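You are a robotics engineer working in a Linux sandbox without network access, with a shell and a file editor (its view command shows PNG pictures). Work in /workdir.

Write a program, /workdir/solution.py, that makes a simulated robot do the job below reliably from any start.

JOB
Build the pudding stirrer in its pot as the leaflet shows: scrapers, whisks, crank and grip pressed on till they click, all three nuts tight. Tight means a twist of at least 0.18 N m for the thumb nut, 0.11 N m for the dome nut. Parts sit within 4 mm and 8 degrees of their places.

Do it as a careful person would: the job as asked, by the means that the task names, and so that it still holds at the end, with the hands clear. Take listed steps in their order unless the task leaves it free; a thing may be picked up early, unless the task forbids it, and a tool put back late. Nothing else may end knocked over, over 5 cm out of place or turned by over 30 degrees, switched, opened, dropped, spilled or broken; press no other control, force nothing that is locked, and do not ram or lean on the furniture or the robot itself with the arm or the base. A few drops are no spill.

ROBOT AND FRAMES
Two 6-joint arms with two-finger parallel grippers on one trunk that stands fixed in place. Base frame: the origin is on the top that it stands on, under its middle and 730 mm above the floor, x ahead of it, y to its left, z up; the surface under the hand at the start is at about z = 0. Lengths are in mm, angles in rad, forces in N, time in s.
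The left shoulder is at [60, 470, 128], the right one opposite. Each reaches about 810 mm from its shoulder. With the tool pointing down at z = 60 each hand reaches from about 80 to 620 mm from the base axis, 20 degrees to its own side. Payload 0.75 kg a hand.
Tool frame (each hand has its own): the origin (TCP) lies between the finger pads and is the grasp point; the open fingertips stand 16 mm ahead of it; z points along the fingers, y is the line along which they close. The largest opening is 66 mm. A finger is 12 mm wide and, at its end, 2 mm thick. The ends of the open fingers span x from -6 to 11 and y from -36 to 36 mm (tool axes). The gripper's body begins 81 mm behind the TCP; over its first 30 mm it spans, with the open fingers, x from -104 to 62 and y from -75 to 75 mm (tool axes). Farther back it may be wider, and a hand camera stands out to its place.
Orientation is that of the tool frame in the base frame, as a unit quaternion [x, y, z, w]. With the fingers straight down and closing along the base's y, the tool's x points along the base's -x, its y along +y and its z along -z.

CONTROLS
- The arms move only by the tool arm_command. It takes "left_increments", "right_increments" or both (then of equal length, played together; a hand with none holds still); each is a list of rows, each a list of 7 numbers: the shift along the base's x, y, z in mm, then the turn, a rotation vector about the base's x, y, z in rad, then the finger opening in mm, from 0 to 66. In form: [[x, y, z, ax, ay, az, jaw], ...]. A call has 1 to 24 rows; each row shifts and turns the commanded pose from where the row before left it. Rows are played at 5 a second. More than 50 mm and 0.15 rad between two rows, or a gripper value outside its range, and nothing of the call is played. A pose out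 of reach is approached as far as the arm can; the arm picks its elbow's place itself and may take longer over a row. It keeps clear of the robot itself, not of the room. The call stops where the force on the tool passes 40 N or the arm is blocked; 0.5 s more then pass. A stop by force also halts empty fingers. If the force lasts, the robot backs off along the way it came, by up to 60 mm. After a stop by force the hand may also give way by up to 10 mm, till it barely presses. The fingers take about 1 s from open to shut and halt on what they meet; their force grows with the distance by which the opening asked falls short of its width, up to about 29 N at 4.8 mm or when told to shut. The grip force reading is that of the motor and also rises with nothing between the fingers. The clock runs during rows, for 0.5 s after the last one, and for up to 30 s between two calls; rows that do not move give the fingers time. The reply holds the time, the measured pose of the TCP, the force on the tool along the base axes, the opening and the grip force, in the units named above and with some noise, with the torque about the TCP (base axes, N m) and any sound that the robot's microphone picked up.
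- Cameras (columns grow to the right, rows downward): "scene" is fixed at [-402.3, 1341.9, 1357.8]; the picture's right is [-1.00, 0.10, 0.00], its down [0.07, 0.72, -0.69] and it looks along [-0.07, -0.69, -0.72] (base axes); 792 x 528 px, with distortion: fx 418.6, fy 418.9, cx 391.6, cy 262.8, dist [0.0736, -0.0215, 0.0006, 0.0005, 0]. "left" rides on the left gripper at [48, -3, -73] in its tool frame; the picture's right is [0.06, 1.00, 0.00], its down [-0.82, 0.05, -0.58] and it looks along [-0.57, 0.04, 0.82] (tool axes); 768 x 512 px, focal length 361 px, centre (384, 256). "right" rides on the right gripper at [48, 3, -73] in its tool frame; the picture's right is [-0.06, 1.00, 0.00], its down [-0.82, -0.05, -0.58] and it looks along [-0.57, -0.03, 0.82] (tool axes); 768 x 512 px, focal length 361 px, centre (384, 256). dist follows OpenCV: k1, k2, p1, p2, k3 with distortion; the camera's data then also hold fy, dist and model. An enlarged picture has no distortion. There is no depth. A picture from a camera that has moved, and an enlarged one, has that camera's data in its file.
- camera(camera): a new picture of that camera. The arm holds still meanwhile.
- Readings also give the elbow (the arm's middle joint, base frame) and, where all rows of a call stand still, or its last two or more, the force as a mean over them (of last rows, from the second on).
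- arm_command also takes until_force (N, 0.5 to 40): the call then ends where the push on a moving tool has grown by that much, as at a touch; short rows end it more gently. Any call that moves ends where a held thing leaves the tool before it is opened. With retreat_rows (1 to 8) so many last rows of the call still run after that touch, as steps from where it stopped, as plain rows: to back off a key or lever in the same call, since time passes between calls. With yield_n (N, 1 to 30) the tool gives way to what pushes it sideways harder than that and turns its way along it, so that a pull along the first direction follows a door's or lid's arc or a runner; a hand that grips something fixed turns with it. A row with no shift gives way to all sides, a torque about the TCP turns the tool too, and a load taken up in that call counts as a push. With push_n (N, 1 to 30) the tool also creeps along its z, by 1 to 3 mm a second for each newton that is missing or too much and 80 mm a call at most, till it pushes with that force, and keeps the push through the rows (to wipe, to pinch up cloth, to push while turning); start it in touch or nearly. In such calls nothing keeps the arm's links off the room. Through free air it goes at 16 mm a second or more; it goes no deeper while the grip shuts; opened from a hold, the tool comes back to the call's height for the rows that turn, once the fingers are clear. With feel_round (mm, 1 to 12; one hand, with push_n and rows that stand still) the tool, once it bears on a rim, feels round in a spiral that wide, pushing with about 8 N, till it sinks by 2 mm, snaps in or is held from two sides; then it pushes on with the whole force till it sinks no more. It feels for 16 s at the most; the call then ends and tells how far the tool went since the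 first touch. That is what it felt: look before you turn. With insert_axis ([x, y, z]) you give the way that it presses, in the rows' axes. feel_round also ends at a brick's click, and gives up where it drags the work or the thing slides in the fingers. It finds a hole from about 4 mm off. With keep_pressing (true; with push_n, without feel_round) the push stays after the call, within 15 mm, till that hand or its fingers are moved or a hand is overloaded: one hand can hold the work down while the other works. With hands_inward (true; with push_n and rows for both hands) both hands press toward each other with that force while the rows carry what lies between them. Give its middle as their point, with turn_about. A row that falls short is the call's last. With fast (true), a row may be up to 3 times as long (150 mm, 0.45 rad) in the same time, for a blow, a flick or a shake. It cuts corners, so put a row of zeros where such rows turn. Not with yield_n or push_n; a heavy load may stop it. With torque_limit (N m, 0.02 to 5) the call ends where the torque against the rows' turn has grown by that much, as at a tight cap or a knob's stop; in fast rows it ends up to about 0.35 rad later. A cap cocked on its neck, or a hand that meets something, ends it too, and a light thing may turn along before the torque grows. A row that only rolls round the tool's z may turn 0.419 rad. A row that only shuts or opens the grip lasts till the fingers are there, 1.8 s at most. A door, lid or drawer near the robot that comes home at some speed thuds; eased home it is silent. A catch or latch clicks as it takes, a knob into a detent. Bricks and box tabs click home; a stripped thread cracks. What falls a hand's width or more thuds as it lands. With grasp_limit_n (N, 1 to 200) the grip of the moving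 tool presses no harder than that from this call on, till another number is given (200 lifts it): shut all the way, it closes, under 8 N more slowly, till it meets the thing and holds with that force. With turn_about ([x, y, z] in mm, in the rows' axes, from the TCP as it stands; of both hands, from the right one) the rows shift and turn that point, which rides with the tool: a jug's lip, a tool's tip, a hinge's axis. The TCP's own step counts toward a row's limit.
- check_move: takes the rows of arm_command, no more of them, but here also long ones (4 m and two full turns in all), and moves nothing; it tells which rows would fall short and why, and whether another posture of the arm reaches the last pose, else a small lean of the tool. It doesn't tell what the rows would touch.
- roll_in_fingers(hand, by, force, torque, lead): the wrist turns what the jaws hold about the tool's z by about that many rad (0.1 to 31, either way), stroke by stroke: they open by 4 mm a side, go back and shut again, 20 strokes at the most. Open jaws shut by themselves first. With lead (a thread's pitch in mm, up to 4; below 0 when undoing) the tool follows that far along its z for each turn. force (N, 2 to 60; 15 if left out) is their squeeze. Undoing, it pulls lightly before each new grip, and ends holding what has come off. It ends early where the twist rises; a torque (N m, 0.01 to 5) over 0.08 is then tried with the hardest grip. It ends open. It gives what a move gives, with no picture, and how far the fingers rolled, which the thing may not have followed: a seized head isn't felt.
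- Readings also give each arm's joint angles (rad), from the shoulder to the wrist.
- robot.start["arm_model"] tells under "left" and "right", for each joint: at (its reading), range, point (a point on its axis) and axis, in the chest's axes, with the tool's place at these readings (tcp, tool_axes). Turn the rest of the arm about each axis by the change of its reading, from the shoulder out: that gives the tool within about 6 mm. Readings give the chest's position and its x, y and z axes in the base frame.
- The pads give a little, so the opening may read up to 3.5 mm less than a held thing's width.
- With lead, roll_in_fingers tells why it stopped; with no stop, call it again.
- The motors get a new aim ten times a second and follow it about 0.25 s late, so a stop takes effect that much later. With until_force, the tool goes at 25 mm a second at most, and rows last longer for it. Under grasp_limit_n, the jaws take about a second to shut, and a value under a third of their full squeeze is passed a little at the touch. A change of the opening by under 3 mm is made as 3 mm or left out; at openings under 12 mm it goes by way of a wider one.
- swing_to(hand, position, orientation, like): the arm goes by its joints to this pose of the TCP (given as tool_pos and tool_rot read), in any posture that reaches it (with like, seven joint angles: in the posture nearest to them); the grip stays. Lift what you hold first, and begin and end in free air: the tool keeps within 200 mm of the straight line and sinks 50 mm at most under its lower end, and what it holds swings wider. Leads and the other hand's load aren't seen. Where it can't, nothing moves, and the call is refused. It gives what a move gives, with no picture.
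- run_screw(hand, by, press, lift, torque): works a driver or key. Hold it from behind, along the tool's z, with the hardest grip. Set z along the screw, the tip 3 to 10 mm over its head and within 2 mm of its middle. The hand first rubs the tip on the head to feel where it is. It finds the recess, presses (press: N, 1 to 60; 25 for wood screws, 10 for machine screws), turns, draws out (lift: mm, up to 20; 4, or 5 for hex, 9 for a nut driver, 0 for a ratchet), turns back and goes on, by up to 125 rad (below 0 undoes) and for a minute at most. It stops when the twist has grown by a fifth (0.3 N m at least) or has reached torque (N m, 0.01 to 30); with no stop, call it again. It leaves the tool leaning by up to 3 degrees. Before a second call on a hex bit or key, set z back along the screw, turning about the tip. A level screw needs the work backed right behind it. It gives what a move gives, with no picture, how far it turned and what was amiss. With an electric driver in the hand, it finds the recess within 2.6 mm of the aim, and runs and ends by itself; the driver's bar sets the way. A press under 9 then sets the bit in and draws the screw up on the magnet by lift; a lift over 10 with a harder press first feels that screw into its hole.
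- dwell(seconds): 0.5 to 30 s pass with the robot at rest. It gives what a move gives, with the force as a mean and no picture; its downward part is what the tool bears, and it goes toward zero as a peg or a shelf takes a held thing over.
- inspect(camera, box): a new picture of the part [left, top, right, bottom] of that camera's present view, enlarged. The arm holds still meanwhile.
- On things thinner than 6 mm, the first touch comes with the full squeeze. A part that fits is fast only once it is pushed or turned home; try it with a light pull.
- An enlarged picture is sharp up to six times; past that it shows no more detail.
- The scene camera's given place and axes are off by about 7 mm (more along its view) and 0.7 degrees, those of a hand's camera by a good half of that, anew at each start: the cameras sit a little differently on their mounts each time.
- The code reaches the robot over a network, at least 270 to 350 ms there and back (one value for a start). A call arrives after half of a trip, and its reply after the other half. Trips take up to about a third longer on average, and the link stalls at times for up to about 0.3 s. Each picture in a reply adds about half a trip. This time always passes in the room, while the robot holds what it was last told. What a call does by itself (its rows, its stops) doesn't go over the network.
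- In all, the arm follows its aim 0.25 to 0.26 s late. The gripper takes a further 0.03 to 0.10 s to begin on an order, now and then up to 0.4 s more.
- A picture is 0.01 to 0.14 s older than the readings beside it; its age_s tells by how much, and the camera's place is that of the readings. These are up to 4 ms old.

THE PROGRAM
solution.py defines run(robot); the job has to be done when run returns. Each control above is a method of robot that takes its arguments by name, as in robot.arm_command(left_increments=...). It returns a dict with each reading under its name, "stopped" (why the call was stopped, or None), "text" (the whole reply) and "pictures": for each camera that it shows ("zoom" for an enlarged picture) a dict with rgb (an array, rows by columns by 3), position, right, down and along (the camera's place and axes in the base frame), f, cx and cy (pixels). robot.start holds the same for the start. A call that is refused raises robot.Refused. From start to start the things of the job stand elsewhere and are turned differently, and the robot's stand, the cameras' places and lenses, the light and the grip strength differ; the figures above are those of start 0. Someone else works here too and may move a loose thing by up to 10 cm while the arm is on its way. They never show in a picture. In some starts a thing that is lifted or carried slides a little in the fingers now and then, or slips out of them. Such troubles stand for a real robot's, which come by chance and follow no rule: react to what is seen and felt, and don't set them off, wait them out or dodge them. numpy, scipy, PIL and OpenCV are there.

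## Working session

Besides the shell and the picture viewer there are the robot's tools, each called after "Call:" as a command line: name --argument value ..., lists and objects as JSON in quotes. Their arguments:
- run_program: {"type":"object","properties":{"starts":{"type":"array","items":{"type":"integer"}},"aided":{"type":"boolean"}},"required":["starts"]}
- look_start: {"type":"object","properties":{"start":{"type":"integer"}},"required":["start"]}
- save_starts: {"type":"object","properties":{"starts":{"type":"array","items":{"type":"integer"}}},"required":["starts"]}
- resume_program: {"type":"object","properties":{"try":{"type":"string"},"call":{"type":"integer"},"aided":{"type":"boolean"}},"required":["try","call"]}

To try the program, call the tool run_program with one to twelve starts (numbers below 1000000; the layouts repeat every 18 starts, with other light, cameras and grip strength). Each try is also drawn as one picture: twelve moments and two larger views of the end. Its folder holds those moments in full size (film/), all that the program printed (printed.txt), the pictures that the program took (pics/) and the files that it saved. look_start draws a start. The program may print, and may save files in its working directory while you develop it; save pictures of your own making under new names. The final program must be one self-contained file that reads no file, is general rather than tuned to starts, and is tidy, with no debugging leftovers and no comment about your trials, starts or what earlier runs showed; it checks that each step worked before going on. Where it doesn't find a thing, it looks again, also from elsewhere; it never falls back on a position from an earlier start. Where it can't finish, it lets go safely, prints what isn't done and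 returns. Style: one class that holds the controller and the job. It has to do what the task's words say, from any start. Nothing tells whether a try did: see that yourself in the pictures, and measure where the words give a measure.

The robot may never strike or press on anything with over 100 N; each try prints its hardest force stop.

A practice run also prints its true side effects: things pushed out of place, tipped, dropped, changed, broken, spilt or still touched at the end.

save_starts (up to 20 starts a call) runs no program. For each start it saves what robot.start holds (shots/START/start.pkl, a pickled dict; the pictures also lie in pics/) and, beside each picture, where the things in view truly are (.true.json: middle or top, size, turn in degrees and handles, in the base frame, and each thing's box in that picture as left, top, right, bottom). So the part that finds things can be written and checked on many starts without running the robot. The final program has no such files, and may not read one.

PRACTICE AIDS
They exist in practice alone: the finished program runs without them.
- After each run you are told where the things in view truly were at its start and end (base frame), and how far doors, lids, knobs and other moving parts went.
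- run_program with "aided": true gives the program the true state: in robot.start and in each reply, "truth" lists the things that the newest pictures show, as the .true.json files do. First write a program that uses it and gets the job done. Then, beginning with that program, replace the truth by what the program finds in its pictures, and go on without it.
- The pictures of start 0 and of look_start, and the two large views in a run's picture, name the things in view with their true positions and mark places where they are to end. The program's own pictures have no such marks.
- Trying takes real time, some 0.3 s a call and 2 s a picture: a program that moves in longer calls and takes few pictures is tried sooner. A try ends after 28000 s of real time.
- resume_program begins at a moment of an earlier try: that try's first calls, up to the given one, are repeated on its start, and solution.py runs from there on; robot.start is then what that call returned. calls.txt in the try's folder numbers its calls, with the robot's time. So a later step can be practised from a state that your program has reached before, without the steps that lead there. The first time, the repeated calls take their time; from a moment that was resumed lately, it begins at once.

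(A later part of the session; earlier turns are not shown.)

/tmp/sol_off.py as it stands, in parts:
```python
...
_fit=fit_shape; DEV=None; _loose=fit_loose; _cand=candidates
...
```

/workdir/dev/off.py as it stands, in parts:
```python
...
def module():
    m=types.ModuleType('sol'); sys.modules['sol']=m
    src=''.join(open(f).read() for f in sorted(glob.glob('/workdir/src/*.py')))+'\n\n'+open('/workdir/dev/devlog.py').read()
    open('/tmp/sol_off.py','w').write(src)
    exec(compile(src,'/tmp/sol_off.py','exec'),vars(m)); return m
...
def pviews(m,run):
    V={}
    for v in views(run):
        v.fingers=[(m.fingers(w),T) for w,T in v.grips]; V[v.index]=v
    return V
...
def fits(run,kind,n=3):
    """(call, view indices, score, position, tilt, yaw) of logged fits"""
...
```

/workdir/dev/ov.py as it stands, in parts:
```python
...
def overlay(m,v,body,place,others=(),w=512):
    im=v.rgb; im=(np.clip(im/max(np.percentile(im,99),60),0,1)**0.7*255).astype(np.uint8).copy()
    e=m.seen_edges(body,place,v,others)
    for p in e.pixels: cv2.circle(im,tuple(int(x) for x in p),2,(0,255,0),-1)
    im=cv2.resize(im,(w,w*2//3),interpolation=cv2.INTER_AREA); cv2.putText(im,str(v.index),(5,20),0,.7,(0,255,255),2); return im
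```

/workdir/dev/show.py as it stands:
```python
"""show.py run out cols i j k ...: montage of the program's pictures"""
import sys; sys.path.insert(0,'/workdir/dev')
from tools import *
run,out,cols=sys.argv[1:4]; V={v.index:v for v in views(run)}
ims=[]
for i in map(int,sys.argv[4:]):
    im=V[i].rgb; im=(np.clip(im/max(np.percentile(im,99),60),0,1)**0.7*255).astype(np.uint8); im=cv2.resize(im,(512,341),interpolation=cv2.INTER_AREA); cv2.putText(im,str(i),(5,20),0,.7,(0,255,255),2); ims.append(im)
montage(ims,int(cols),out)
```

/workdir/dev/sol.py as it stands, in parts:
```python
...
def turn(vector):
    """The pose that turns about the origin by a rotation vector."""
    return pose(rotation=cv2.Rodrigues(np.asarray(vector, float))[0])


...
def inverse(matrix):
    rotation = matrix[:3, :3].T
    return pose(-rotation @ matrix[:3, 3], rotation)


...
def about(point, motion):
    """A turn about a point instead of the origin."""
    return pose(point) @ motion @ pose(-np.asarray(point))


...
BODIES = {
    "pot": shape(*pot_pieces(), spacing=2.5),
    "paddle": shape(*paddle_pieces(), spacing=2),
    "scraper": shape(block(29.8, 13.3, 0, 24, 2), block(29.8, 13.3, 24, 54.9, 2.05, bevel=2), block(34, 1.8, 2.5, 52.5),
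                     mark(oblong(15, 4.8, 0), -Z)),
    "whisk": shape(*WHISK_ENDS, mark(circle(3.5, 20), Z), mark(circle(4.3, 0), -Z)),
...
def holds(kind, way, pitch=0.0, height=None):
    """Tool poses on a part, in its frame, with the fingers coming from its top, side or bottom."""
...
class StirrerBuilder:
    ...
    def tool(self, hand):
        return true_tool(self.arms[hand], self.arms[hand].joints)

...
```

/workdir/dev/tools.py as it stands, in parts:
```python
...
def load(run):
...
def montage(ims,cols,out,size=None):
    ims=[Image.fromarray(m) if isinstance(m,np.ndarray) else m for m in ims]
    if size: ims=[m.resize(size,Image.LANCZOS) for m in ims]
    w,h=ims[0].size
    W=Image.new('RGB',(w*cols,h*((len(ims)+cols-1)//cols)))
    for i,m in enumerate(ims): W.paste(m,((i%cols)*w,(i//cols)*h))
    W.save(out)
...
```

```bash
cd /workdir && grep -n "TROUBLE" runs/051_start*/out.txt | cut -c1-220; grep -n "=== STEP 12" runs/051_start1018/out.txt; awk '/=== STEP 12/{f=1} f' runs/051_start1018/out.txt | head -70 | cut -c1-210
```

```text
runs/051_start1009/out.txt:200:[531 1184s] TROUBLE the right hand cannot reach [180.  58. 158.] ['install', 'put_on', 'centre_shaft', 'hover', 'settle', 'posture']
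runs/051_start1015/out.txt:155:[445 971s] TROUBLE the whisk has been moved ['install', 'put_on', 'fetch', 'pick', 'arrive']
runs/051_start1015/out.txt:227:[597 1320s] TROUBLE the bush does not go down onto its seat ['install', 'put_on', 'centre_shaft', 'slide_down']
runs/051_start1015/out.txt:238:[618 1376s] TROUBLE the bush does not go down onto its seat ['install', 'put_on', 'centre_shaft', 'slide_down']
runs/051_start1016/out.txt:140:[384 810s] TROUBLE the whisk has been moved ['install', 'put_on', 'fetch', 'pick', 'arrive']
runs/051_start1018/out.txt:108:[358 782s] TROUBLE the scraper does not sit right ['install', 'put_on', 'check_seat']
runs/051_start1018/out.txt:591:[1228 2623s] TROUBLE the crank has slipped out of the fingers ['install', 'put_on', '<lambda>', 'slide_on', 'hover', 'arrive', 'travel', 'play', 'order']
runs/051_start1018/out.txt:616:[1417 3054s] TROUBLE the crank is nowhere to be seen ['install', 'put_on', 'fetch', 'pick', 'locate', 'search']
runs/051_start1018/out.txt:656:[1614 3512s] TROUBLE the crank is nowhere to be seen ['install', 'put_on', 'fetch', 'pick', 'locate', 'search']
runs/051_start1018/out.txt:686:[1806 3950s] TROUBLE the crank is nowhere to be seen ['install', 'put_on', 'fetch', 'pick', 'locate', 'search']
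runs/051_start1018/out.txt:716:[2001 4400s] TROUBLE the crank is nowhere to be seen ['install', 'put_on', 'fetch', 'pick', 'locate', 'search']
runs/051_start1018/out.txt:739:[2182 4809s] TROUBLE the crank is nowhere to be seen ['install', 'put_on', 'fetch', 'pick', 'locate', 'search']
runs/051_start1018/out.txt:767:[2376 5265s] TROUBLE the crank is nowhere to be seen ['install', 'put_on', 'fetch', 'pick', 'locate', 'search']
runs/051_start1018/out.txt:797:[2570 5710s] TROUBLE the crank is nowhere to be seen ['install', 'put_on', 'fetch', 'pick', 'locate', 'search']
runs/051_start1020/out.txt:411:[869 1826s] TROUBLE the lid has slipped out of the fingers ['install', 'put_on', 'lay_on_rim', 'hover', 'arrive', 'travel', 'play', 'order']
576:[1206 2578s] === STEP 12 crank
[1206 2578s] === STEP 12 crank
[1212 2591s]     fit group [334, 335, 336] 0.49 at [206.34 -46.91   2.28] d [0.36 0.1  0.01] r [-0.   0.2 -0.1] tilt 0.7 yaw -90.8
[1212 2591s]     fit group [334, 335, 336] 0.50 at [206.31 -46.73   2.2 ] d [ 0.37  0.24 -0.07] r [0.  0.2 0.2] tilt 0.8 yaw -90.8
[1212 2591s]     fit group [334, 335, 336] 0.46 at [206.4  -47.05   2.07] d [ 0.04 -0.   -0.2 ] r [-0.1 -0.2 -2.3] tilt 0.3 yaw -89.2
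[1212 2591s]     fit group [334, 335, 336] 0.47 at [206.5  -46.97   2.14] d [ 0.25  0.19 -0.13] r [-0.2 -0.1  3.5] tilt 0.5 yaw -91.6
[1212 2591s]     fit group [334, 335, 336] 0.35 at [206.43 -46.65   2.01] d [-0.06  0.27 -0.27] r [ 0.1 -0.4 -1.7] tilt 0.3 yaw -84.5
[1219 2608s]     fit crank [337, 338, 339] 0.80 at [ 292.31 -310.15   11.54] d [-0.2  -0.26 -0.16] r [ 1.2  3.5 -0.3] tilt 0.1 yaw -89.9
[1219 2608s]     close crank [337, 338, 339] 0.80 at [ 292.31 -310.15   11.54] d [-0.  0. -0.] col 0.61 tilt 0.1 yaw -89.9
[1220 2608s]   permits right T[ 292.3 -305.7  31.1] -> True  
[1220 2608s]   choose_grasp crank . -> (right,T[ 292.3 -305.7  31.1],44.00) lean 0 
[1222 2612s]     fit crank [340] 0.87 at [ 292.45 -310.11   11.43] d [ 0.11 -0.08 -0.3 ] r [ 0.4  0.1 -0.1] tilt 0.4 yaw -90.0
[1224 2616s]   settle right T[ 292.3 -305.7  31.1] [ 4.5  0.  11. ] -> 0.47  
[1225 2618s]   take_hold right crank -> None w 22.1 span 24.0 
[1227 2620s]     fit crank [341] 0.83 at [ 293.26 -309.71   37.65] d [ 0.09 -0.12  0.62] r [ 0.  -0.7 -0.1] tilt 0.7 yaw -89.7
[1227 2620s]   fetch crank . -> (right,T[ 0.  0. 97.2]) lean 1 
[1228 2623s] TROUBLE the crank has slipped out of the fingers ['install', 'put_on', '<lambda>', 'slide_on', 'hover', 'arrive', 'travel', 'play', 'order']
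[1231 2630s]   draw_back -> None  
[1237 2644s]     fit group [342, 343, 344] 0.47 at [206.46 -46.99   2.28] d [ 0.12 -0.47  0.09] r [ 0.2 -0.   0.3] tilt 0.8 yaw -90.6
[1237 2644s]     fit group [342, 343, 344] 0.48 at [206.34 -46.97   2.31] d [ 0.06 -0.43  0.11] r [0.2 0.  0.5] tilt 0.9 yaw -90.6
[1237 2644s]     fit group [342, 343, 344] 0.47 at [206.44 -47.02   1.92] d [-0.25 -0.16 -0.28] r [-0.1 -0.4 -1.9] tilt 0.4 yaw -88.9
[1237 2644s]     fit group [342, 343, 344] 0.43 at [206.67 -47.1    1.97] d [-0.15 -0.08 -0.23] r [-0.3 -0.5  3.2] tilt 0.3 yaw -92.0
[1237 2644s]     fit group [342, 343, 344] 0.36 at [206.45 -47.25   1.96] d [-0.29 -0.27 -0.24] r [-0.3 -0.5 -2.2] tilt 0.3 yaw -85.0
[1244 2661s]     fit crank [345, 346, 347] 0.15 at [ 298.27 -198.76   13.79] d [ 2.73  2.74 -2.68] r [0.  5.3 2.1] tilt 5.5 yaw -88.5
[1244 2661s]     close crank [345, 346, 347] 0.15 at [ 297.76 -198.49   16.5 ] d [-0.13  2.68 -0.68] col -0.01 tilt 9.8 yaw -88.2
[1258 2692s]     fit crank [352, 353, 354] 0.20 at [ 360.44 -187.43   12.08] d [ 1.68 -1.29  0.94] r [ 5.4 11.8 -2.4] tilt 18.1 yaw -122.6
[1258 2692s]     close crank [352, 353, 354] 0.22 at [ 359.7  -186.65   11.32] d [ 0.45 -0.42  0.02] col 0.51 tilt 13.5 yaw -120.9
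[1270 2717s]     fit crank [358, 359, 360] 0.20 at [ 360.54 -187.37   11.53] d [ 0.99 -1.33  2.3 ] r [ 8.4 12.7 -1.2] tilt 14.9 yaw -123.1
[1270 2717s]     close crank [358, 359, 360] 0.25 at [ 360.2  -186.94   11.03] d [-0.31 -0.88  1.19] col 0.50 tilt 7.2 yaw -120.4
[1295 2774s]     fit crank [369, 370, 371] 0.22 at [ 363.79 -188.62   11.99] d [-0.89 -0.77  0.92] r [ -4.2 -10.1  -0.1] tilt 14.0 yaw -119.6
[1295 2774s]     close crank [369, 370, 371] 0.22 at [ 364.82 -188.59   10.53] d [ 0.07 -0.01  0.58] col 0.44 tilt 11.0 yaw -121.9
[1348 2899s]     fit crank [391, 392, 393] 0.19 at [ 360.11 -187.16   12.57] d [ 0.33 -2.83  5.19] r [ 5.   8.5 -0.3] tilt 16.7 yaw -122.4
[1348 2899s]     close crank [391, 392, 393] 0.23 at [ 359.95 -187.19   12.03] d [-0.52 -2.45  4.82] col 0.53 tilt 9.6 yaw -119.8
[1356 2921s]     fit crank [394, 395, 396] 0.28 at [549.52 162.89   4.01] d [-0.   -0.11 -1.8 ] r [  4.5 -10.5   3.6] tilt 24.4 yaw -91.8
[1356 2921s]     close crank [394, 395, 396] 0.29 at [548.45 163.49   4.7 ] d [-0.1   0.36 -0.88] col 0.37 tilt 22.0 yaw -91.1
[1403 3020s]     fit crank [415, 416, 417] 0.29 at [551.82 166.94  -2.49] d [ 3.4   2.85 -1.07] r [ 0.3 -8.7 -8.6] tilt 16.4 yaw -90.2
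[1403 3020s]     close crank [415, 416, 417] 0.23 at [548.08 165.7   -2.94] d [ 1.24  1.98 -0.52] col 0.50 tilt 15.8 yaw -87.3
[1411 3042s]     fit crank [418, 419, 420] 0.21 at [ 363.38 -189.46   11.69] d [0.77 0.37 3.63] r [ 5.4  4.6 -3.7] tilt 8.6 yaw -121.9
[1411 3042s]     close crank [418, 419, 420] 0.25 at [ 363.27 -189.43   12.25] d [ 0.85 -0.39  3.34] col 0.43 tilt 9.4 yaw -120.2
[1417 3054s]     fit crank [421, 422, 423] 0.16 at [ 655.96 -244.17   13.34] d [-3.66 -2.47  1.62] r [-3.1 -3.8 -2.6] tilt 9.7 yaw 176.6
[1417 3054s]     close crank [421, 422, 423] 0.16 at [ 656.84 -244.23   12.55] d [-2.58 -2.66  1.37] col 0.10 tilt 8.6 yaw 176.6
[1417 3054s] TROUBLE the crank is nowhere to be seen ['install', 'put_on', 'fetch', 'pick', 'locate', 'search']
[1418 3058s]   draw_back -> None  
[1424 3073s]     fit group [424, 425, 426] 0.48 at [206.55 -46.73   1.98] d [-0.    0.31 -0.33] r [-0.1 -0.2 -0.1] tilt 0.6 yaw -90.7
[1424 3073s]     fit group [424, 425, 426] 0.47 at [206.44 -46.44   1.87] d [ 0.01  0.37 -0.44] r [ 0.2 -0.1  0.3] tilt 0.9 yaw -90.6
[1424 3073s]     fit group [424, 425, 426] 0.46 at [206.26 -46.9    2.06] d [ 1.34  0.34 -0.25] r [-0.3 -0.6 -1.6] tilt 0.2 yaw -88.4
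[1424 3073s]     fit group [424, 425, 426] 0.41 at [206.46 -46.74   1.85] d [-0.37  0.25 -0.46] r [-0.  -0.5  2.3] tilt 0.4 yaw -92.7
[1424 3073s]     fit group [424, 425, 426] 0.34 at [206.4  -47.26   2.17] d [-0.42  0.1  -0.14] r [-0.4 -0.5  1.1] tilt 0.3 yaw -98.0
[1431 3089s]     fit crank [427, 428, 429] 0.19 at [ 298.92 -199.72   11.62] d [ 2.27  2.89 -2.7 ] r [-4.2  3.6  0.6] tilt 1.3 yaw -89.6
[1431 3089s]     close crank [427, 428, 429] 0.20 at [ 298.4  -200.76   14.43] d [ 1.    1.53 -0.47] col -0.03 tilt 3.0 yaw -90.3
[1444 3119s]     fit crank [433, 434, 435] 0.28 at [ 362.59 -188.49   13.13] d [1.58 0.82 4.19] r [-2.5 -4.9 -3.1] tilt 8.7 yaw -120.0
[1444 3119s]     close crank [433, 434, 435] 0.22 at [ 358.87 -187.99   10.64] d [-0.04 -0.8   0.47] col 0.23 tilt 3.8 yaw -120.3
[1450 3131s]     fit crank [436, 437, 438] 0.11 at [ 336.41 -263.56   78.27] d [-0.05 -1.7  -1.21] r [ 3.4 -2.1 -1.5] tilt 2.2 yaw 68.3
[1450 3131s]     fit crank [436, 437, 438] 0.13 at [ 356.14 -271.53   69.22] d [ 0.76  1.23 -0.34] r [-3.1  1.  -2.2] tilt 46.5 yaw 65.3
[1450 3131s]     fit crank [436, 437, 438] 0.12 at [ 323.49 -237.92   60.57] d [ 0.64 -0.42 -0.87] r [ 0.4 -1.8 -1.8] tilt 44.0 yaw 70.2
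[1450 3131s]     fit crank [436, 437, 438] 0.11 at [ 350.5  -233.93   70.72] d [ 0.97 -1.15 -1.69] r [0.4 2.4 1.6] tilt 44.6 yaw 62.6
[1450 3131s]     fit crank [436, 437, 438] 0.12 at [ 316.8  -246.21   67.31] d [ 1.05 -1.12 -0.98] r [ 4.9 -0.4  2.5] tilt 32.9 yaw 59.8
[1462 3157s]     fit crank [442, 443, 444] 0.21 at [ 365.41 -189.51    7.85] d [-0.95 -3.47  1.82] r [17.1 -2.1 -2.3] tilt 5.1 yaw -3.6
[1462 3157s]     close crank [442, 443, 444] 0.20 at [ 365.02 -190.63    8.1 ] d [-0.83 -2.16  1.51] col 0.24 tilt 3.4 yaw -2.5
[1469 3172s]     fit crank [445, 446, 447] 0.14 at [ 337.32 -235.81   12.92] d [ 0.16 -1.51 -0.96] r [18.8 -0.6 -1.6] tilt 18.5 yaw -11.4
[1469 3172s]     close crank [445, 446, 447] 0.14 at [ 337.68 -236.97   12.32] d [ 0.41 -0.96 -0.3 ] col 0.28 tilt 11.5 yaw -12.0
[1491 3219s]     fit crank [455, 456, 457] 0.20 at [ 333.86 -236.23   10.45] d [ 0.14 -0.4  -1.31] r [ 4.9 10.6  1.2] tilt 19.5 yaw 63.7
[1491 3219s]     close crank [455, 456, 457] 0.19 at [ 334.59 -235.5    11.15] d [0.34 0.15 0.18] col 0.60 tilt 17.1 yaw 63.1
[1499 3244s]     fit crank [458, 459, 460] 0.15 at [178.09  25.52  83.09] d [-0.59  2.34 -4.87] r [ 3.9 10.9 -7.1] tilt 11.0 yaw -142.0
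[1499 3244s]     fit crank [458, 459, 460] 0.23 at [175.6   21.37  82.28] d [ 0.53  1.06 -0.58] r [-0.4  1.5 -1.1] tilt 51.0 yaw -136.5
[1499 3244s]     fit crank [458, 459, 460] 0.16 at [179.26  36.16  84.34] d [ 0.13 -0.66 -1.9 ] r [-0.8 -5.8  2.1] tilt 7.2 yaw -133.6
[1499 3244s]     fit crank [458, 459, 460] 0.15 at [165.81  28.11  94.17] d [0.14 1.48 0.23] r [-2.3  2.2 -2.7] tilt 47.8 yaw -130.6
[1499 3244s]     fit crank [458, 459, 460] 0.18 at [174.07  30.56  84.62] d [ 2.14  1.64 -0.88] r [-2.9  3.2 -3.6] tilt 51.5 yaw -135.8
[1546 3351s]     fit crank [479, 480, 481] 0.21 at [545.91 162.84  -1.86] d [0.58 0.03 0.37] r [-0.4 -5.6 -3.4] tilt 18.5 yaw -88.1
[1546 3351s]     close crank [479, 480, 481] 0.21 at [545.08 162.34  -2.93] d [ 0.28 -0.24 -0.27] col 0.51 tilt 18.2 yaw -87.3
[1554 3373s]     fit crank [482, 483, 484] 0.19 at [ 334.61 -239.37   15.85] d [-1.13 -0.86 -2.86] r [-3.4 -0.1 -1.5] tilt 7.0 yaw 62.0
```

```bash
cd /workdir && python3 dev/show.py runs/051_start1018 pics/m1.png 3 337 338 341 352 353 354; grep -h -o '"name": "stirrer crank"[^}]*' runs/051_start1018/pics/*.true.json 2>/dev/null | tail -1; python3 - <<'E'
import pickle
f=open('/workdir/runs/051_start1018/log.pkl','rb'); last=None
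while True:
    try: n,kw,r,t=pickle.load(f)
    except EOFError: break
    for t in r.get('truth') or []:
        if 'crank' in t['name']: last=t
print(last)
E
cat > /tmp/sl.py <<'E'
import glob,re,collections
c=collections.Counter(); n=0
for f in glob.glob('/workdir/runs/0[345]*/out.txt'):
    s=open(f).read()
    if '=== STEP 1 ' not in s: continue
    n+=1
    for m in re.findall(r'TROUBLE the (.*?) has slipped out',s): c[m]+=1; print(f[14:28],m)
print(n,c)
E
python3 /tmp/sl.py
```

```text
{'name': 'stirrer crank', 'centre': [359.0, -217.0, 18.0], 'size': [80.0, 23.0, 34.0], 'yaw': -120.0, 'tilt': 90, 'foot_top_z': [7.0, 29.0]}
042_start8/out paddle
042_start12/ou paddle
042_start12/ou scraper
042_start6/out thumb nut
045_start207/o scraper
045_start207/o scraper
045_start207/o scraper
045_start207/o scraper
043_start12/ou bridge
051_start1020/ lid
051_start1018/ crank
043_start16/ou dome nut
045_start202/o dome nut
045_start202/o dome nut
038_start1/out bridge
050_start1013/ lid
60 Counter({'scraper': 5, 'dome nut': 3, 'paddle': 2, 'bridge': 2, 'lid': 2, 'thumb nut': 1, 'crank': 1})
```

View /workdir/pics/m1.png

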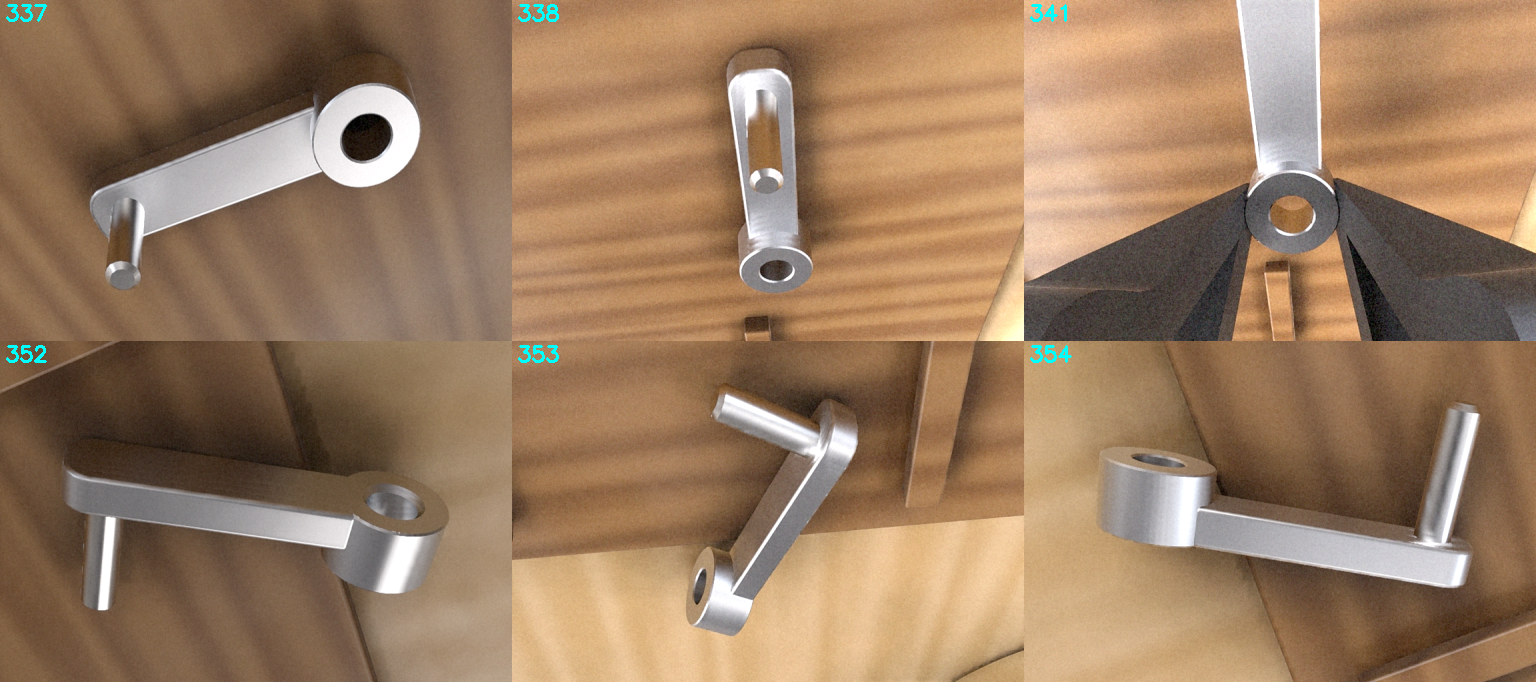

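```bash
cd /workdir && grep -h "close crank" runs/04[58]*/out.txt runs/05[01]*/out.txt | awk '{for(i=1;i<=NF;i++) if($i=="col") c=$(i+1); for(i=1;i<=NF;i++) if($i=="at") s=$(i-1); if (s>0.5) printf "%s/%s ", s, c}'; echo; sed -n 88,125p runs/051_start1018/out.txt | cut -c1-200; sed -n 212,250p runs/051_start1015/out.txt | cut -c1-200
```

```text
0.85/0.41 0.77/0.53 0.81/0.33 0.71/0.46 0.69/0.62 0.81/0.40 0.77/0.34 0.72/0.51 0.85/0.46 0.80/0.36 0.83/0.31 0.74/0.40 0.83/0.45 0.81/0.51 0.75/0.42 0.80/0.36 0.79/0.41 0.82/0.34 0.76/0.51 0.80/0.54 0.70/0.51 0.78/0.55 0.79/0.40 0.81/0.49 0.84/0.41 0.78/0.48 0.82/0.33 0.79/0.39 0.80/0.61 0.74/0.41 0.82/0.32 
[297 627s]     fit pot [98, 99, 100] 0.16 at [208.86 -30.06   1.55] d [ 0.01  0.6  -0.58] r [-0.4  0.7  0.4] tilt 0.9 yaw -89.5
[297 627s]     fit pot [98, 99, 100] 0.12 at [205.42 -30.04   1.64] d [-0.37  0.16 -0.48] r [ 0.1 -0.3 -0.2] tilt 0.2 yaw -81.8
[297 627s]     fit pot [98, 99, 100] 0.13 at [215.21 -30.13   1.11] d [-0.52  0.07 -1.01] r [ 0.1 -0.2 -0.8] tilt 0.2 yaw -86.6
[297 627s]     fit pot [98, 99, 100] 0.14 at [211.01 -31.03   2.52] d [-0.42 -0.17  0.4 ] r [-0.6  0.1  0.3] tilt 0.6 yaw -110.2
[319 678s]     fit pot [108, 109, 110] 0.64 at [209.75 -47.64   2.26] d [-0.33  0.    0.7 ] r [0.1 0.7 0. ] tilt 0.2 yaw -89.5
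[319 678s]   search pot -> None  
[326 692s]     fit paddle [111, 112, 113] 0.52 at [210.38 -51.41   6.28] d [-0.46 -0.42  0.28] r [ 0.  -0.2  0.3] tilt 0.1 yaw -89.4
[326 692s]     fit paddle [111, 112, 113] 0.53 at [210.38 -51.41   6.27] d [-0.45 -0.43  0.26] r [ 0.  -0.2 -0.1] tilt 0.1 yaw -89.4
[326 692s]     fit paddle [111, 112, 113] 0.47 at [210.41 -51.6    6.35] d [-0.43 -0.55  0.34] r [-0.1 -0.2 -5.3] tilt 0.1 yaw -88.8
[326 692s]     fit paddle [111, 112, 113] 0.50 at [210.01 -51.65   6.12] d [-0.65 -0.51  0.12] r [-0.1  0.   5.1] tilt 0.3 yaw -90.0
[326 692s]     fit paddle [111, 112, 113] 0.28 at [210.06 -51.47   6.55] d [-0.55 -0.48  0.54] r [-0.   0.  -0.9] tilt 0.3 yaw -78.6
[326 692s]   sits_right scraper T[ 211. -111.4  11.3] 14.00 -> False [14.61 -0.   -8.78] 
[332 705s]     fit scraper [114, 115, 116] 0.36 at [211.71 -96.45   1.58] d [ 0.39  0.49 -1.01] r [-0.3 -1.   0.2] tilt 25.2 yaw 92.5
[332 705s]     close scraper [114, 115, 116] 0.29 at [216.93 -95.29   2.9 ] d [0.43 0.81 0.  ] col 0.48 tilt 26.7 yaw 93.3
[352 763s]     fit scraper [123, 124, 125] 0.28 at [209.72 -61.1   26.03] d [ 0.21 -2.5   4.69] r [-13.   -6.7   6.7] tilt 72.4 yaw -66.3
[352 763s]     close scraper [123, 124, 125] 0.71 at [ 212.05 -115.5    55.01] d [-1.94 -6.23 13.49] col 0.66 tilt 115.7 yaw 89.3
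[358 782s]     fit scraper [126, 127, 128] 0.76 at [ 212.07 -115.52   55.13] d [ 0.02 -0.03  0.09] r [-0.1  0.   0. ] tilt 115.7 yaw 89.3
[358 782s]     close scraper [126, 127, 128] 0.76 at [ 212.07 -115.52   55.13] d [ 0.  0. -0.] col 0.76 tilt 115.7 yaw 89.3
[358 782s]   search scraper -> None  17s
[358 782s]   sits_right scraper T[ 211. -111.4  11.3] 14.00 -> False [-4.15 -0.96 43.83] 
[358 782s] TROUBLE the scraper does not sit right ['install', 'put_on', 'check_seat']
[359 788s]   draw_back -> None  
[366 807s]     fit paddle [129, 130, 131] 0.50 at [210.53 -51.41   6.29] d [0.15 0.01 0.02] r [-0.   0.  -0.2] tilt 0.1 yaw -89.6
[366 807s]     fit paddle [129, 130, 131] 0.50 at [210.53 -51.41   6.29] d [0.15 0.02 0.02] r [-0.   0.  -0.6] tilt 0.1 yaw -89.6
[366 807s]     fit paddle [129, 130, 131] 0.50 at [210.52 -51.41   6.27] d [ 0.14  0.03 -0.  ] r [-0.   0.   5.3] tilt 0.1 yaw -89.6
[366 807s]     fit paddle [129, 130, 131] 0.46 at [210.27 -51.42   6.27] d [0.07 0.02 0.  ] r [-0.   0.2 -6. ] tilt 0.3 yaw -89.2
[366 807s]     fit paddle [129, 130, 131] 0.26 at [210.54 -51.59   5.94] d [ 0.1  -0.14 -0.33] r [-0.  -0.1 -0.9] tilt 0.1 yaw -73.9
[373 823s]     fit scraper [132, 133, 134] 0.76 at [ 212.05 -115.47   55.07] d [-0.    0.06 -0.04] r [ 0.1 -0.1 -0. ] tilt 115.7 yaw 89.5
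[373 823s]     close scraper [132, 133, 134] 0.76 at [ 212.05 -115.47   55.09] d [-0.   -0.    0.02] col 0.82 tilt 115.7 yaw 89.3
[374 823s]   permits right T[211.5 -96.7 59. ] -> True  
[374 823s]   choose_grasp scraper . -> (right,T[211.5 -96.7 59. ],33.30) lean 14 
[376 830s]     fit scraper [135] 0.79 at [ 212.05 -115.64   55.15] d [-0.02 -0.18  0.05] r [-0.   0.2 -0.1] tilt 115.7 yaw 88.9
[378 834s]   settle right T[211.5 -96.7 59. ] [ 4.5  0.  11. ] -> 0.43  
[379 835s]   take_hold right scraper -> None w 12.2 span 13.3 
[381 840s]     fit scraper [136] 0.76 at [ 212.33 -114.21  179.84] d [ 0.33 -0.08 -0.21] r [-0.3  0.1  0.1] tilt 115.9 yaw 89.2
[381 840s]   plan_hand_over right . -> (T[360.  0. 190.],T[ 6.6 0. 49.9],31)  
[384 848s]     fit scraper [137] 0.74 at [358.85   3.36 163.46] d [-0.11  0.01  0.06] r [ 0.4 -0.2  0. ] tilt 32.1 yaw -61.2
[387 852s]     fit scraper [138, 139] 0.78 at [358.57   4.1  163.27] d [-0.33 -0.04  0.53] r [ 0.1 -0.  -0. ] tilt 32.1 yaw -61.3
[580 1283s]   permits right T[ 220.8 -320.5  40.1] -> True  
[581 1283s]   permits right T[ 222.3 -322.3  40.1] -> True  
[581 1283s]   choose_grasp bush . -> (right,T[ 222.3 -322.3  40.1],52.00) lean 0 
[583 1293s]     fit bush [182] 0.82 at [ 217.8  -324.38   12.76] d [-0.09 -0.38  0.43] r [ 0.   0.2 -0. ] tilt 0.5 yaw -157.7
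[586 1299s]   settle right T[ 222.3 -322.3  40.1] [ 4.5  0.  11. ] -> 0.92  
[587 1301s]   take_hold right bush -> None w 29.8 span 32.0 
[589 1303s]     fit bush [183] 0.52 at [ 220.04 -322.97   38.81] d [ 0.46 -0.25 -0.83] r [ -0.3 -12.6  -0.5] tilt 12.8 yaw -157.2
[589 1303s]   fetch bush . -> (right,T[0. 0. 1.]) lean 13 
[591 1308s]     fit group [184] 0.82 at [171.3   38.84   2.16] d [-0.   -0.59 -1.44] r [ 0.3  0.1 -0.1] tilt 0.8 yaw -88.2
[592 1308s]     fit bush [185] 0.55 at [173.22  34.94 136.18] d [-0.33  0.02  0.1 ] r [ 0.1 -0.9  0.2] tilt 2.8 yaw 114.6
[594 1313s]   settle right T[175.  29. 159.3] [ 1.03 -0.18 26.37] -> 0.15  
[595 1313s]     fit bush [186] 0.54 at [171.96  34.85 133.33] d [-0.28  0.02  0.18] r [-0.  -1.3 -0.1] tilt 1.4 yaw 114.0
[595 1313s]     fit bush [186] 0.53 at [171.75  35.28 133.57] d [-0.  0. -0.] r [-0. -0. -0.] tilt 0.3 yaw 113.9
[596 1315s]   lower right T[171.4 35.1 105.9] -> 26.78 [ 0.16 -1.06 26.78] ['stopped in row 4 (right hand): the force on the tool changed by as much as '] 
[597 1320s]   feel_home right T[171.4 35.1 105.9] 8 -> 6.82 [0.32 0.53 6.82] ['the right tool went since the first touch: [-0.1, -0.8, -17.5]', 'stopped in row 6 (right hand): it sank and bears again,
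[597 1320s] TROUBLE the bush does not go down onto its seat ['install', 'put_on', 'centre_shaft', 'slide_down']
[598 1326s]   draw_back -> None  
[604 1340s]     fit group [187, 188, 189] 0.70 at [171.48  39.15   3.54] d [ 0.01  0.07 -0.06] r [-0.1 -0.1 -0.1] tilt 0.8 yaw -88.3
[604 1340s]   fetch bush . -> (right,T[0. 0. 1.]) lean 13 
[606 1346s]     fit group [190] 0.81 at [171.37  38.97   2.26] d [ 0.08 -0.65 -1.28] r [0.5 0.2 0.1] tilt 0.8 yaw -88.2
[607 1346s]     fit bush [191] 0.55 at [172.19  33.61 139.33] d [-0.66  0.01 -0.11] r [ 0.2 -2.7  0.4] tilt 4.9 yaw 114.3
[614 1362s]   settle right T[174.8 29.4 159. ] [-0.1  -0.22 26.13] -> 0.59  
[615 1362s]     fit bush [192] 0.54 at [172.    36.25 134.39] d [ 0.   -0.01  0.03] r [-0.1  0.1 -0.3] tilt 0.3 yaw 114.5
[615 1362s]     fit bush [192] 0.54 at [171.99  36.2  134.4 ] d [-0.01 -0.01  0.01] r [-0. -0. -0.] tilt 0.5 yaw 114.3
[617 1366s]   lower right T[171.3 35.4 105.8] -> 8.98 [-1.5  -0.47  8.98] ['stopped in row 3 (right hand): the force on the tool changed by as much as '] 
[618 1376s]   feel_home right T[171.3 35.4 105.8] 8 -> 3.81 [-2.12  1.69  3.81] ['the right tool went since the first touch: [-0.6, 1.2, -5.3]', 'stopped in row 6 (right hand): it sank and bears again
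[618 1376s] TROUBLE the bush does not go down onto its seat ['install', 'put_on', 'centre_shaft', 'slide_down']
[623 1392s]   lower right T[ 250. -275.  10.] 6.00 -> 3.70 [-0.54 -0.72  3.71] ['stopped in row 2 (right hand): the force on the tool changed by as much as '] 
[625 1395s]   set_down right right -> None  
[626 1398s]   draw_back -> None  
[633 1416s]     fit group [193, 194, 195] 0.71 at [171.57  39.08   3.3 ] d [ 0.17 -0.18 -0.24] r [0.1 0.1 0.2] tilt 0.8 yaw -88.1
[642 1442s]     fit bush [196, 197, 198] 0.83 at [ 248.1  -277.34   12.35] d [-1.29 -1.6  -1.36] r [-0.1  0.4  6. ] tilt 0.4 yaw -128.5
[642 1442s]     close bush [196, 197, 198] 0.83 at [ 248.09 -277.36   12.36] d [-0.   -0.02  0.01] col 0.77 tilt 0.5 yaw -20.6
[643 1442s]   permits right T[ 251.8 -274.4  40.1] -> True  
[643 1442s]   choose_grasp bush . -> (right,T[ 251.8 -274.4  40.1],51.98) lean 0 
[645 1449s]     fit bush [199] 0.82 at [ 247.95 -277.86   12.76] d [-0.11 -0.49  0.39] r [-0.1  0.2  0. ] tilt 0.6 yaw -20.6
[648 1455s]   settle right T[ 251.8 -274.4  40.1] [ 4.5  0.  11. ] -> 0.85  
[649 1456s]   take_hold right bush -> None w 30.1 span 32.0 
[651 1459s]     fit bush [200] 0.53 at [ 252.04 -275.77   40.17] d [ 0.04 -0.24 -0.36] r [ -0.2 -13.3  -0.5] tilt 13.4 yaw -20.9
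```

```bash
cd /workdir && cat dev/off.py | head -70; cat dev/ov.py; cat dev/show.py; python3 dev/show.py runs/051_start1015 pics/m1.png 3 182 183 185 186 200 201; sed -n 250,262p runs/051_start1015/out.txt | cut -c1-200
```

```text
"""offline helper: builds a controller at a moment of a run without a robot"""
import sys,pickle,os,types
sys.path.insert(0,'/workdir/dev')
from tools import *
def module():
    m=types.ModuleType('sol'); sys.modules['sol']=m
    src=''.join(open(f).read() for f in sorted(glob.glob('/workdir/src/*.py')))+'\n\n'+open('/workdir/dev/devlog.py').read()
    open('/tmp/sol_off.py','w').write(src)
    exec(compile(src,'/tmp/sol_off.py','exec'),vars(m)); return m
class Fake:
    class Refused(Exception): pass
    def __init__(s,start): s.start=start
    def check_move(s,**k): return {'text':''}
def at(run,ck,call=None,m=None):
    m=m or module(); L,_=load(run)
    b=m.StirrerBuilder(Fake(dict(L[0][2],pictures={h:dict(position=[0,0,0],right=[1,0,0],down=[0,1,0],along=[0,0,1]) for h in ('left','right')})))
    m.restore(b,pickle.load(open(f'{run}/ck_{ck}.pkl','rb')))
    if call:
        r=[l[2] for l in L[:call+1] if 'left_joint angles' in l[2]][-1]; b.take_readings(r)
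    b.note=lambda *t:print(*t)
    return b,m,L
def layout(m,s):
    """uncalibrated controller with the true parts of a saved start"""
    st=pickle.load(open(f'/workdir/shots/{s}/start.pkl','rb')); b=m.StirrerBuilder(Fake(st))
    T=json.load(open(f'/workdir/shots/{s}/pics/000_scene.true.json'))['things']
    b.parts=[m.Part(m.NAMES[t['name']],m.true_guesses(t)[0]) for t in T if t['name'] in m.NAMES]
    b.y0=b.the('paddle').place[1,3]-275
    n=np.array([.866,0,-.5]); a=m.unit(np.cross(n,m.Z)); b.plane=m.pose((637,b.y0,133),np.c_[a,np.cross(n,a),n]); m.true_fixtures(b)
    return b
def pviews(m,run):
    V={}
    for v in views(run):
        v.fingers=[(m.fingers(w),T) for w,T in v.grips]; V[v.index]=v
    return V
import re
def fits(run,kind,n=3):
    """(call, view indices, score, position, tilt, yaw) of logged fits"""
    out={}
    for l in open(run+'/out.txt'):
        g=re.match(r'\[(\d+) \d+s\]\s+fit %s \[([\d, ]+)\] (\S+) at \[([^\]]+)\].* tilt (\S+) yaw (\S+)'%kind,l)
        if g and len(g[2].split(','))==n:
            k=tuple(map(int,g[2].split(','))); e=(int(g[1]),k,float(g[3]),np.array(g[4].split(),float),float(g[5]),float(g[6]))
            if k not in out or e[2]>out[k][2]: out[k]=e
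    return list(out.values())
"""overlay helper"""
import sys; sys.path.insert(0,'/workdir/dev')
from off import *
def overlay(m,v,body,place,others=(),w=512):
    im=v.rgb; im=(np.clip(im/max(np.percentile(im,99),60),0,1)**0.7*255).astype(np.uint8).copy()
    e=m.seen_edges(body,place,v,others)
    for p in e.pixels: cv2.circle(im,tuple(int(x) for x in p),2,(0,255,0),-1)
    im=cv2.resize(im,(w,w*2//3),interpolation=cv2.INTER_AREA); cv2.putText(im,str(v.index),(5,20),0,.7,(0,255,255),2); return im
"""show.py run out cols i j k ...: montage of the program's pictures"""
import sys; sys.path.insert(0,'/workdir/dev')
from tools import *
run,out,cols=sys.argv[1:4]; V={v.index:v for v in views(run)}
ims=[]
for i in map(int,sys.argv[4:]):
    im=V[i].rgb; im=(np.clip(im/max(np.percentile(im,99),60),0,1)**0.7*255).astype(np.uint8); im=cv2.resize(im,(512,341),interpolation=cv2.INTER_AREA); cv2.putText(im,str(i),(5,20),0,.7,(0,255,255),2); ims.append(im)
montage(ims,int(cols),out)
[651 1459s]     fit bush [200] 0.53 at [ 252.04 -275.77   40.17] d [ 0.04 -0.24 -0.36] r [ -0.2 -13.3  -0.5] tilt 13.4 yaw -20.9
[651 1459s]   fetch bush . -> (right,T[0. 0. 1.]) lean 13 
[654 1466s]     fit group [201] 0.83 at [171.43  39.29   2.15] d [-0.06 -0.44 -1.15] r [ 0.7  0.1 -0.1] tilt 0.9 yaw -88.2
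[655 1466s]     fit bush [202] 0.57 at [172.27  33.87 137.13] d [-0.66  0.04  0.27] r [-0.  -3.1 -0. ] tilt 5.1 yaw -133.3
[663 1484s]   settle right T[174.6 27.9 158.5] [ 0.5  -0.14 26.09] -> 1.02  
[664 1484s]     fit bush [203] 0.55 at [171.58  36.05 133.66] d [-0.08 -0.06  0.1 ] r [-0.2 -0.1 -0.5] tilt 0.1 yaw -133.1
[664 1484s]     fit bush [203] 0.52 at [171.55  36.1  133.77] d [-0.   -0.01  0.  ] r [-0.  0. -0.] tilt 0.4 yaw -133.6
[668 1492s]   lower right T[171.6 35. 105.6] -> 4.32 [-3.01  0.14  4.94] ['stopped in row 2 (right hand): the force on the tool changed by as much as '] 
[669 1497s]   feel_home right T[171.6 35. 105.6] 8 -> -12.02 [ -2.82   3.41 -12.02] ['the right tool went since the first touch: [-0.3, 1.8, -14.1]', 'stopped in row 6 (right hand): it sank and bears 
[670 1499s]   lower right T[171.9 39.2 83.6] -> 8.88 [-2.41 -1.01  8.88] ['stopped in row 4 (right hand): the force on the tool changed by as much as '] 
[671 1504s]   feel_home right T[171.9 39.2 83.6] 8 -> 1.31 [-1.06  1.3   1.31] ['the right tool went since the first touch: [1.0, 0.6, -6.5]', 'stopped in row 6 (right hand): it sank and bears again, 
[681 1532s]     fit bush [204, 205, 206] 0.77 at [171.16  40.5   83.7 ] d [ 0.4   0.09 -1.21] r [-0.3  0.2  1.8] tilt 0.3 yaw -131.4
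[681 1532s]   sits_right bush T[171.9 39.2 83.6] 2.00 -> True [-0.49 -1.42  0.1 ] 
```

View /workdir/pics/m1.png

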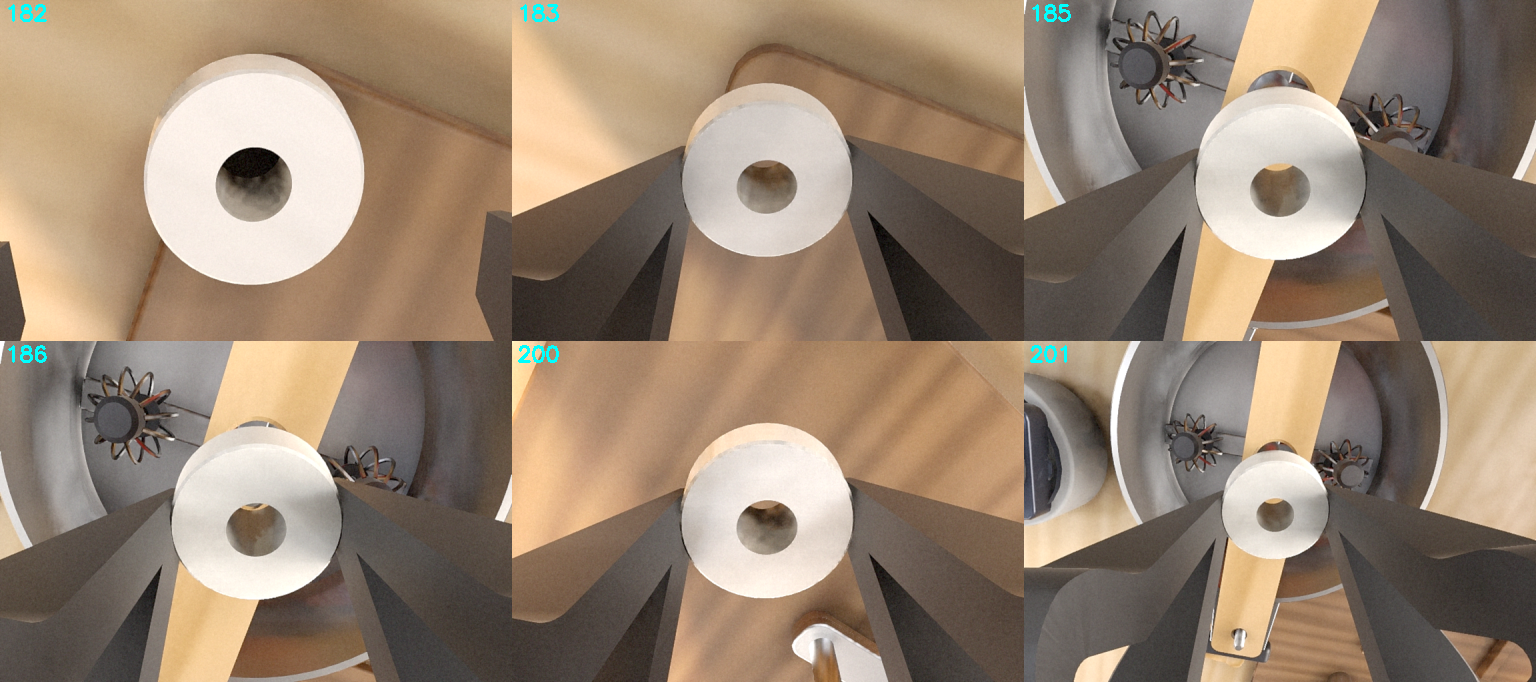

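```bash
cd /workdir && cat > /tmp/b1.py <<'E'
import sys; sys.path.insert(0,'/workdir/dev')
from ov import *
m=module(); ims=[]
for run,i,p0 in (('runs/051_start1015',183,None),('runs/051_start1015',200,None),('runs/051_start1009',None,None)):
    V=pviews(m,run)
    if i is None:
        F=[f for f in fits(run,'bush',1)]; print(F); i=[f for f in F if f[4]>10][0][1][0]
    v=V[i]; body=m.BODIES['bush']
    hold0=m.inverse(m.holds('bush','top')[0])
    out=[]
    for pitch in (-0.3,-0.2,-0.1,0,0.1,0.2,0.3):
        h=m.about(m.PAD,m.turn(pitch*m.Y))@hold0
        for play in (m.HELD,(2.5,1.2,1.5,0.02,0.01,0.06)):
            p,s=m._fit(body,v.tool@h,[v],(),2.5,play,v.tool); H=m.inverse(v.tool)@p
            out.append((s,p)); print(i,pitch,'%.2f'%s,H[:3,3],'pitch %.1f'%np.degrees(np.arctan2(H[0,2],-H[2,2])))
    ims+=[overlay(m,v,body,out[6][1]),overlay(m,v,body,out[7][1]),overlay(m,v,body,max(out,key=lambda x:x[0])[1])]
montage(ims,3,'pics/m1.png')
E
python3 /tmp/b1.py
```

```text
183 -0.3 0.51 [-0.43 -0.19 26.75] pitch 17.5
183 -0.3 0.50 [-0.32 -0.2  26.74] pitch 17.2
183 -0.2 0.52 [-0.12 -0.16 26.67] pitch 16.7
183 -0.2 0.48 [ 1.55 -0.18 26.47] pitch 11.8
183 -0.1 0.51 [ 0.81 -0.2  26.52] pitch 14.3
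183 -0.1 0.55 [ 2.24 -0.31 27.67] pitch 4.9
183 0 0.52 [ 1.55 -0.24 26.3 ] pitch 12.5
183 0 0.79 [ 3.6  -0.18 27.32] pitch -0.1
183 0.1 0.52 [ 0.03 -0.14 26.72] pitch 16.3
183 0.1 0.58 [ 5.06 -0.2  26.47] pitch -4.5
183 0.2 0.78 [ 3.71 -0.18 27.25] pitch -0.4
183 0.2 0.32 [ 7.02 -0.48 25.62] pitch -10.8
183 0.3 0.79 [ 3.74 -0.18 27.24] pitch -0.4
183 0.3 0.31 [ 8.99 -0.4  25.92] pitch -17.0
200 -0.3 0.52 [-0.84 -0.2  26.44] pitch 20.0
200 -0.3 0.51 [ 0.18 -0.2  26.34] pitch 17.2
200 -0.2 0.52 [ 0.22 -0.22 26.34] pitch 17.1
200 -0.2 0.48 [ 1.58 -0.12 26.53] pitch 12.1
200 -0.1 0.52 [ 0.67 -0.2  26.31] pitch 15.9
200 -0.1 0.57 [ 2.8  -0.29 27.26] pitch 4.7
200 0 0.52 [ 1.1  -0.19 26.24] pitch 14.7
200 0 0.77 [ 4.12 -0.28 26.86] pitch 0.1
200 0.1 0.78 [ 4.1  -0.28 26.87] pitch 0.2
200 0.1 0.54 [ 5.68 -0.21 25.91] pitch -4.7
200 0.2 0.77 [ 4.13 -0.28 26.86] pitch 0.1
200 0.2 0.33 [ 7.52 -0.31 25.71] pitch -10.8
200 0.3 0.77 [ 4.16 -0.28 26.84] pitch 0.0
200 0.3 0.30 [ 9.62 -0.68 25.24] pitch -17.1
[(522, (157,), 0.86, array([ 280.62, -370.36,    2.02]), 0.5, -158.9), (528, (158,), 0.85, array([ 281.89, -369.93,   26.75]), 0.3, -158.9), (531, (160,), 0.55, array([179.22,  54.41, 142.55]), 15.2, -93.5), (541, (165,), 0.53, array([176.86,  48.6 , 134.84]), 2.4, 110.0), (548, (166,), 0.56, array([179.57,  48.59, 133.43]), 2.5, 108.9)]
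160 -0.3 0.54 [-0.38 -0.06 26.54] pitch 20.6
160 -0.3 0.54 [ 0.76 -0.05 26.51] pitch 17.2
160 -0.2 0.54 [ 0.74 -0.04 26.58] pitch 17.2
160 -0.2 0.51 [ 2.48 -0.09 26.37] pitch 12.0
160 -0.1 0.54 [ 1.19 -0.02 26.51] pitch 16.0
160 -0.1 0.54 [ 3.44 -0.08 27.22] pitch 5.5
160 0 0.55 [ 1.35 -0.09 26.46] pitch 15.7
160 0 0.75 [ 4.79 -0.13 26.99] pitch -0.2
160 0.1 0.75 [ 4.88 -0.13 26.95] pitch -0.4
160 0.1 0.59 [ 6.27 -0.15 26.08] pitch -4.5
160 0.2 0.75 [ 4.9  -0.13 26.94] pitch -0.4
160 0.2 0.39 [ 8.05 -0.27 26.5 ] pitch -11.1
160 0.3 0.75 [ 4.94 -0.14 26.92] pitch -0.5
160 0.3 0.34 [10.19 -0.07 25.52] pitch -16.9
```

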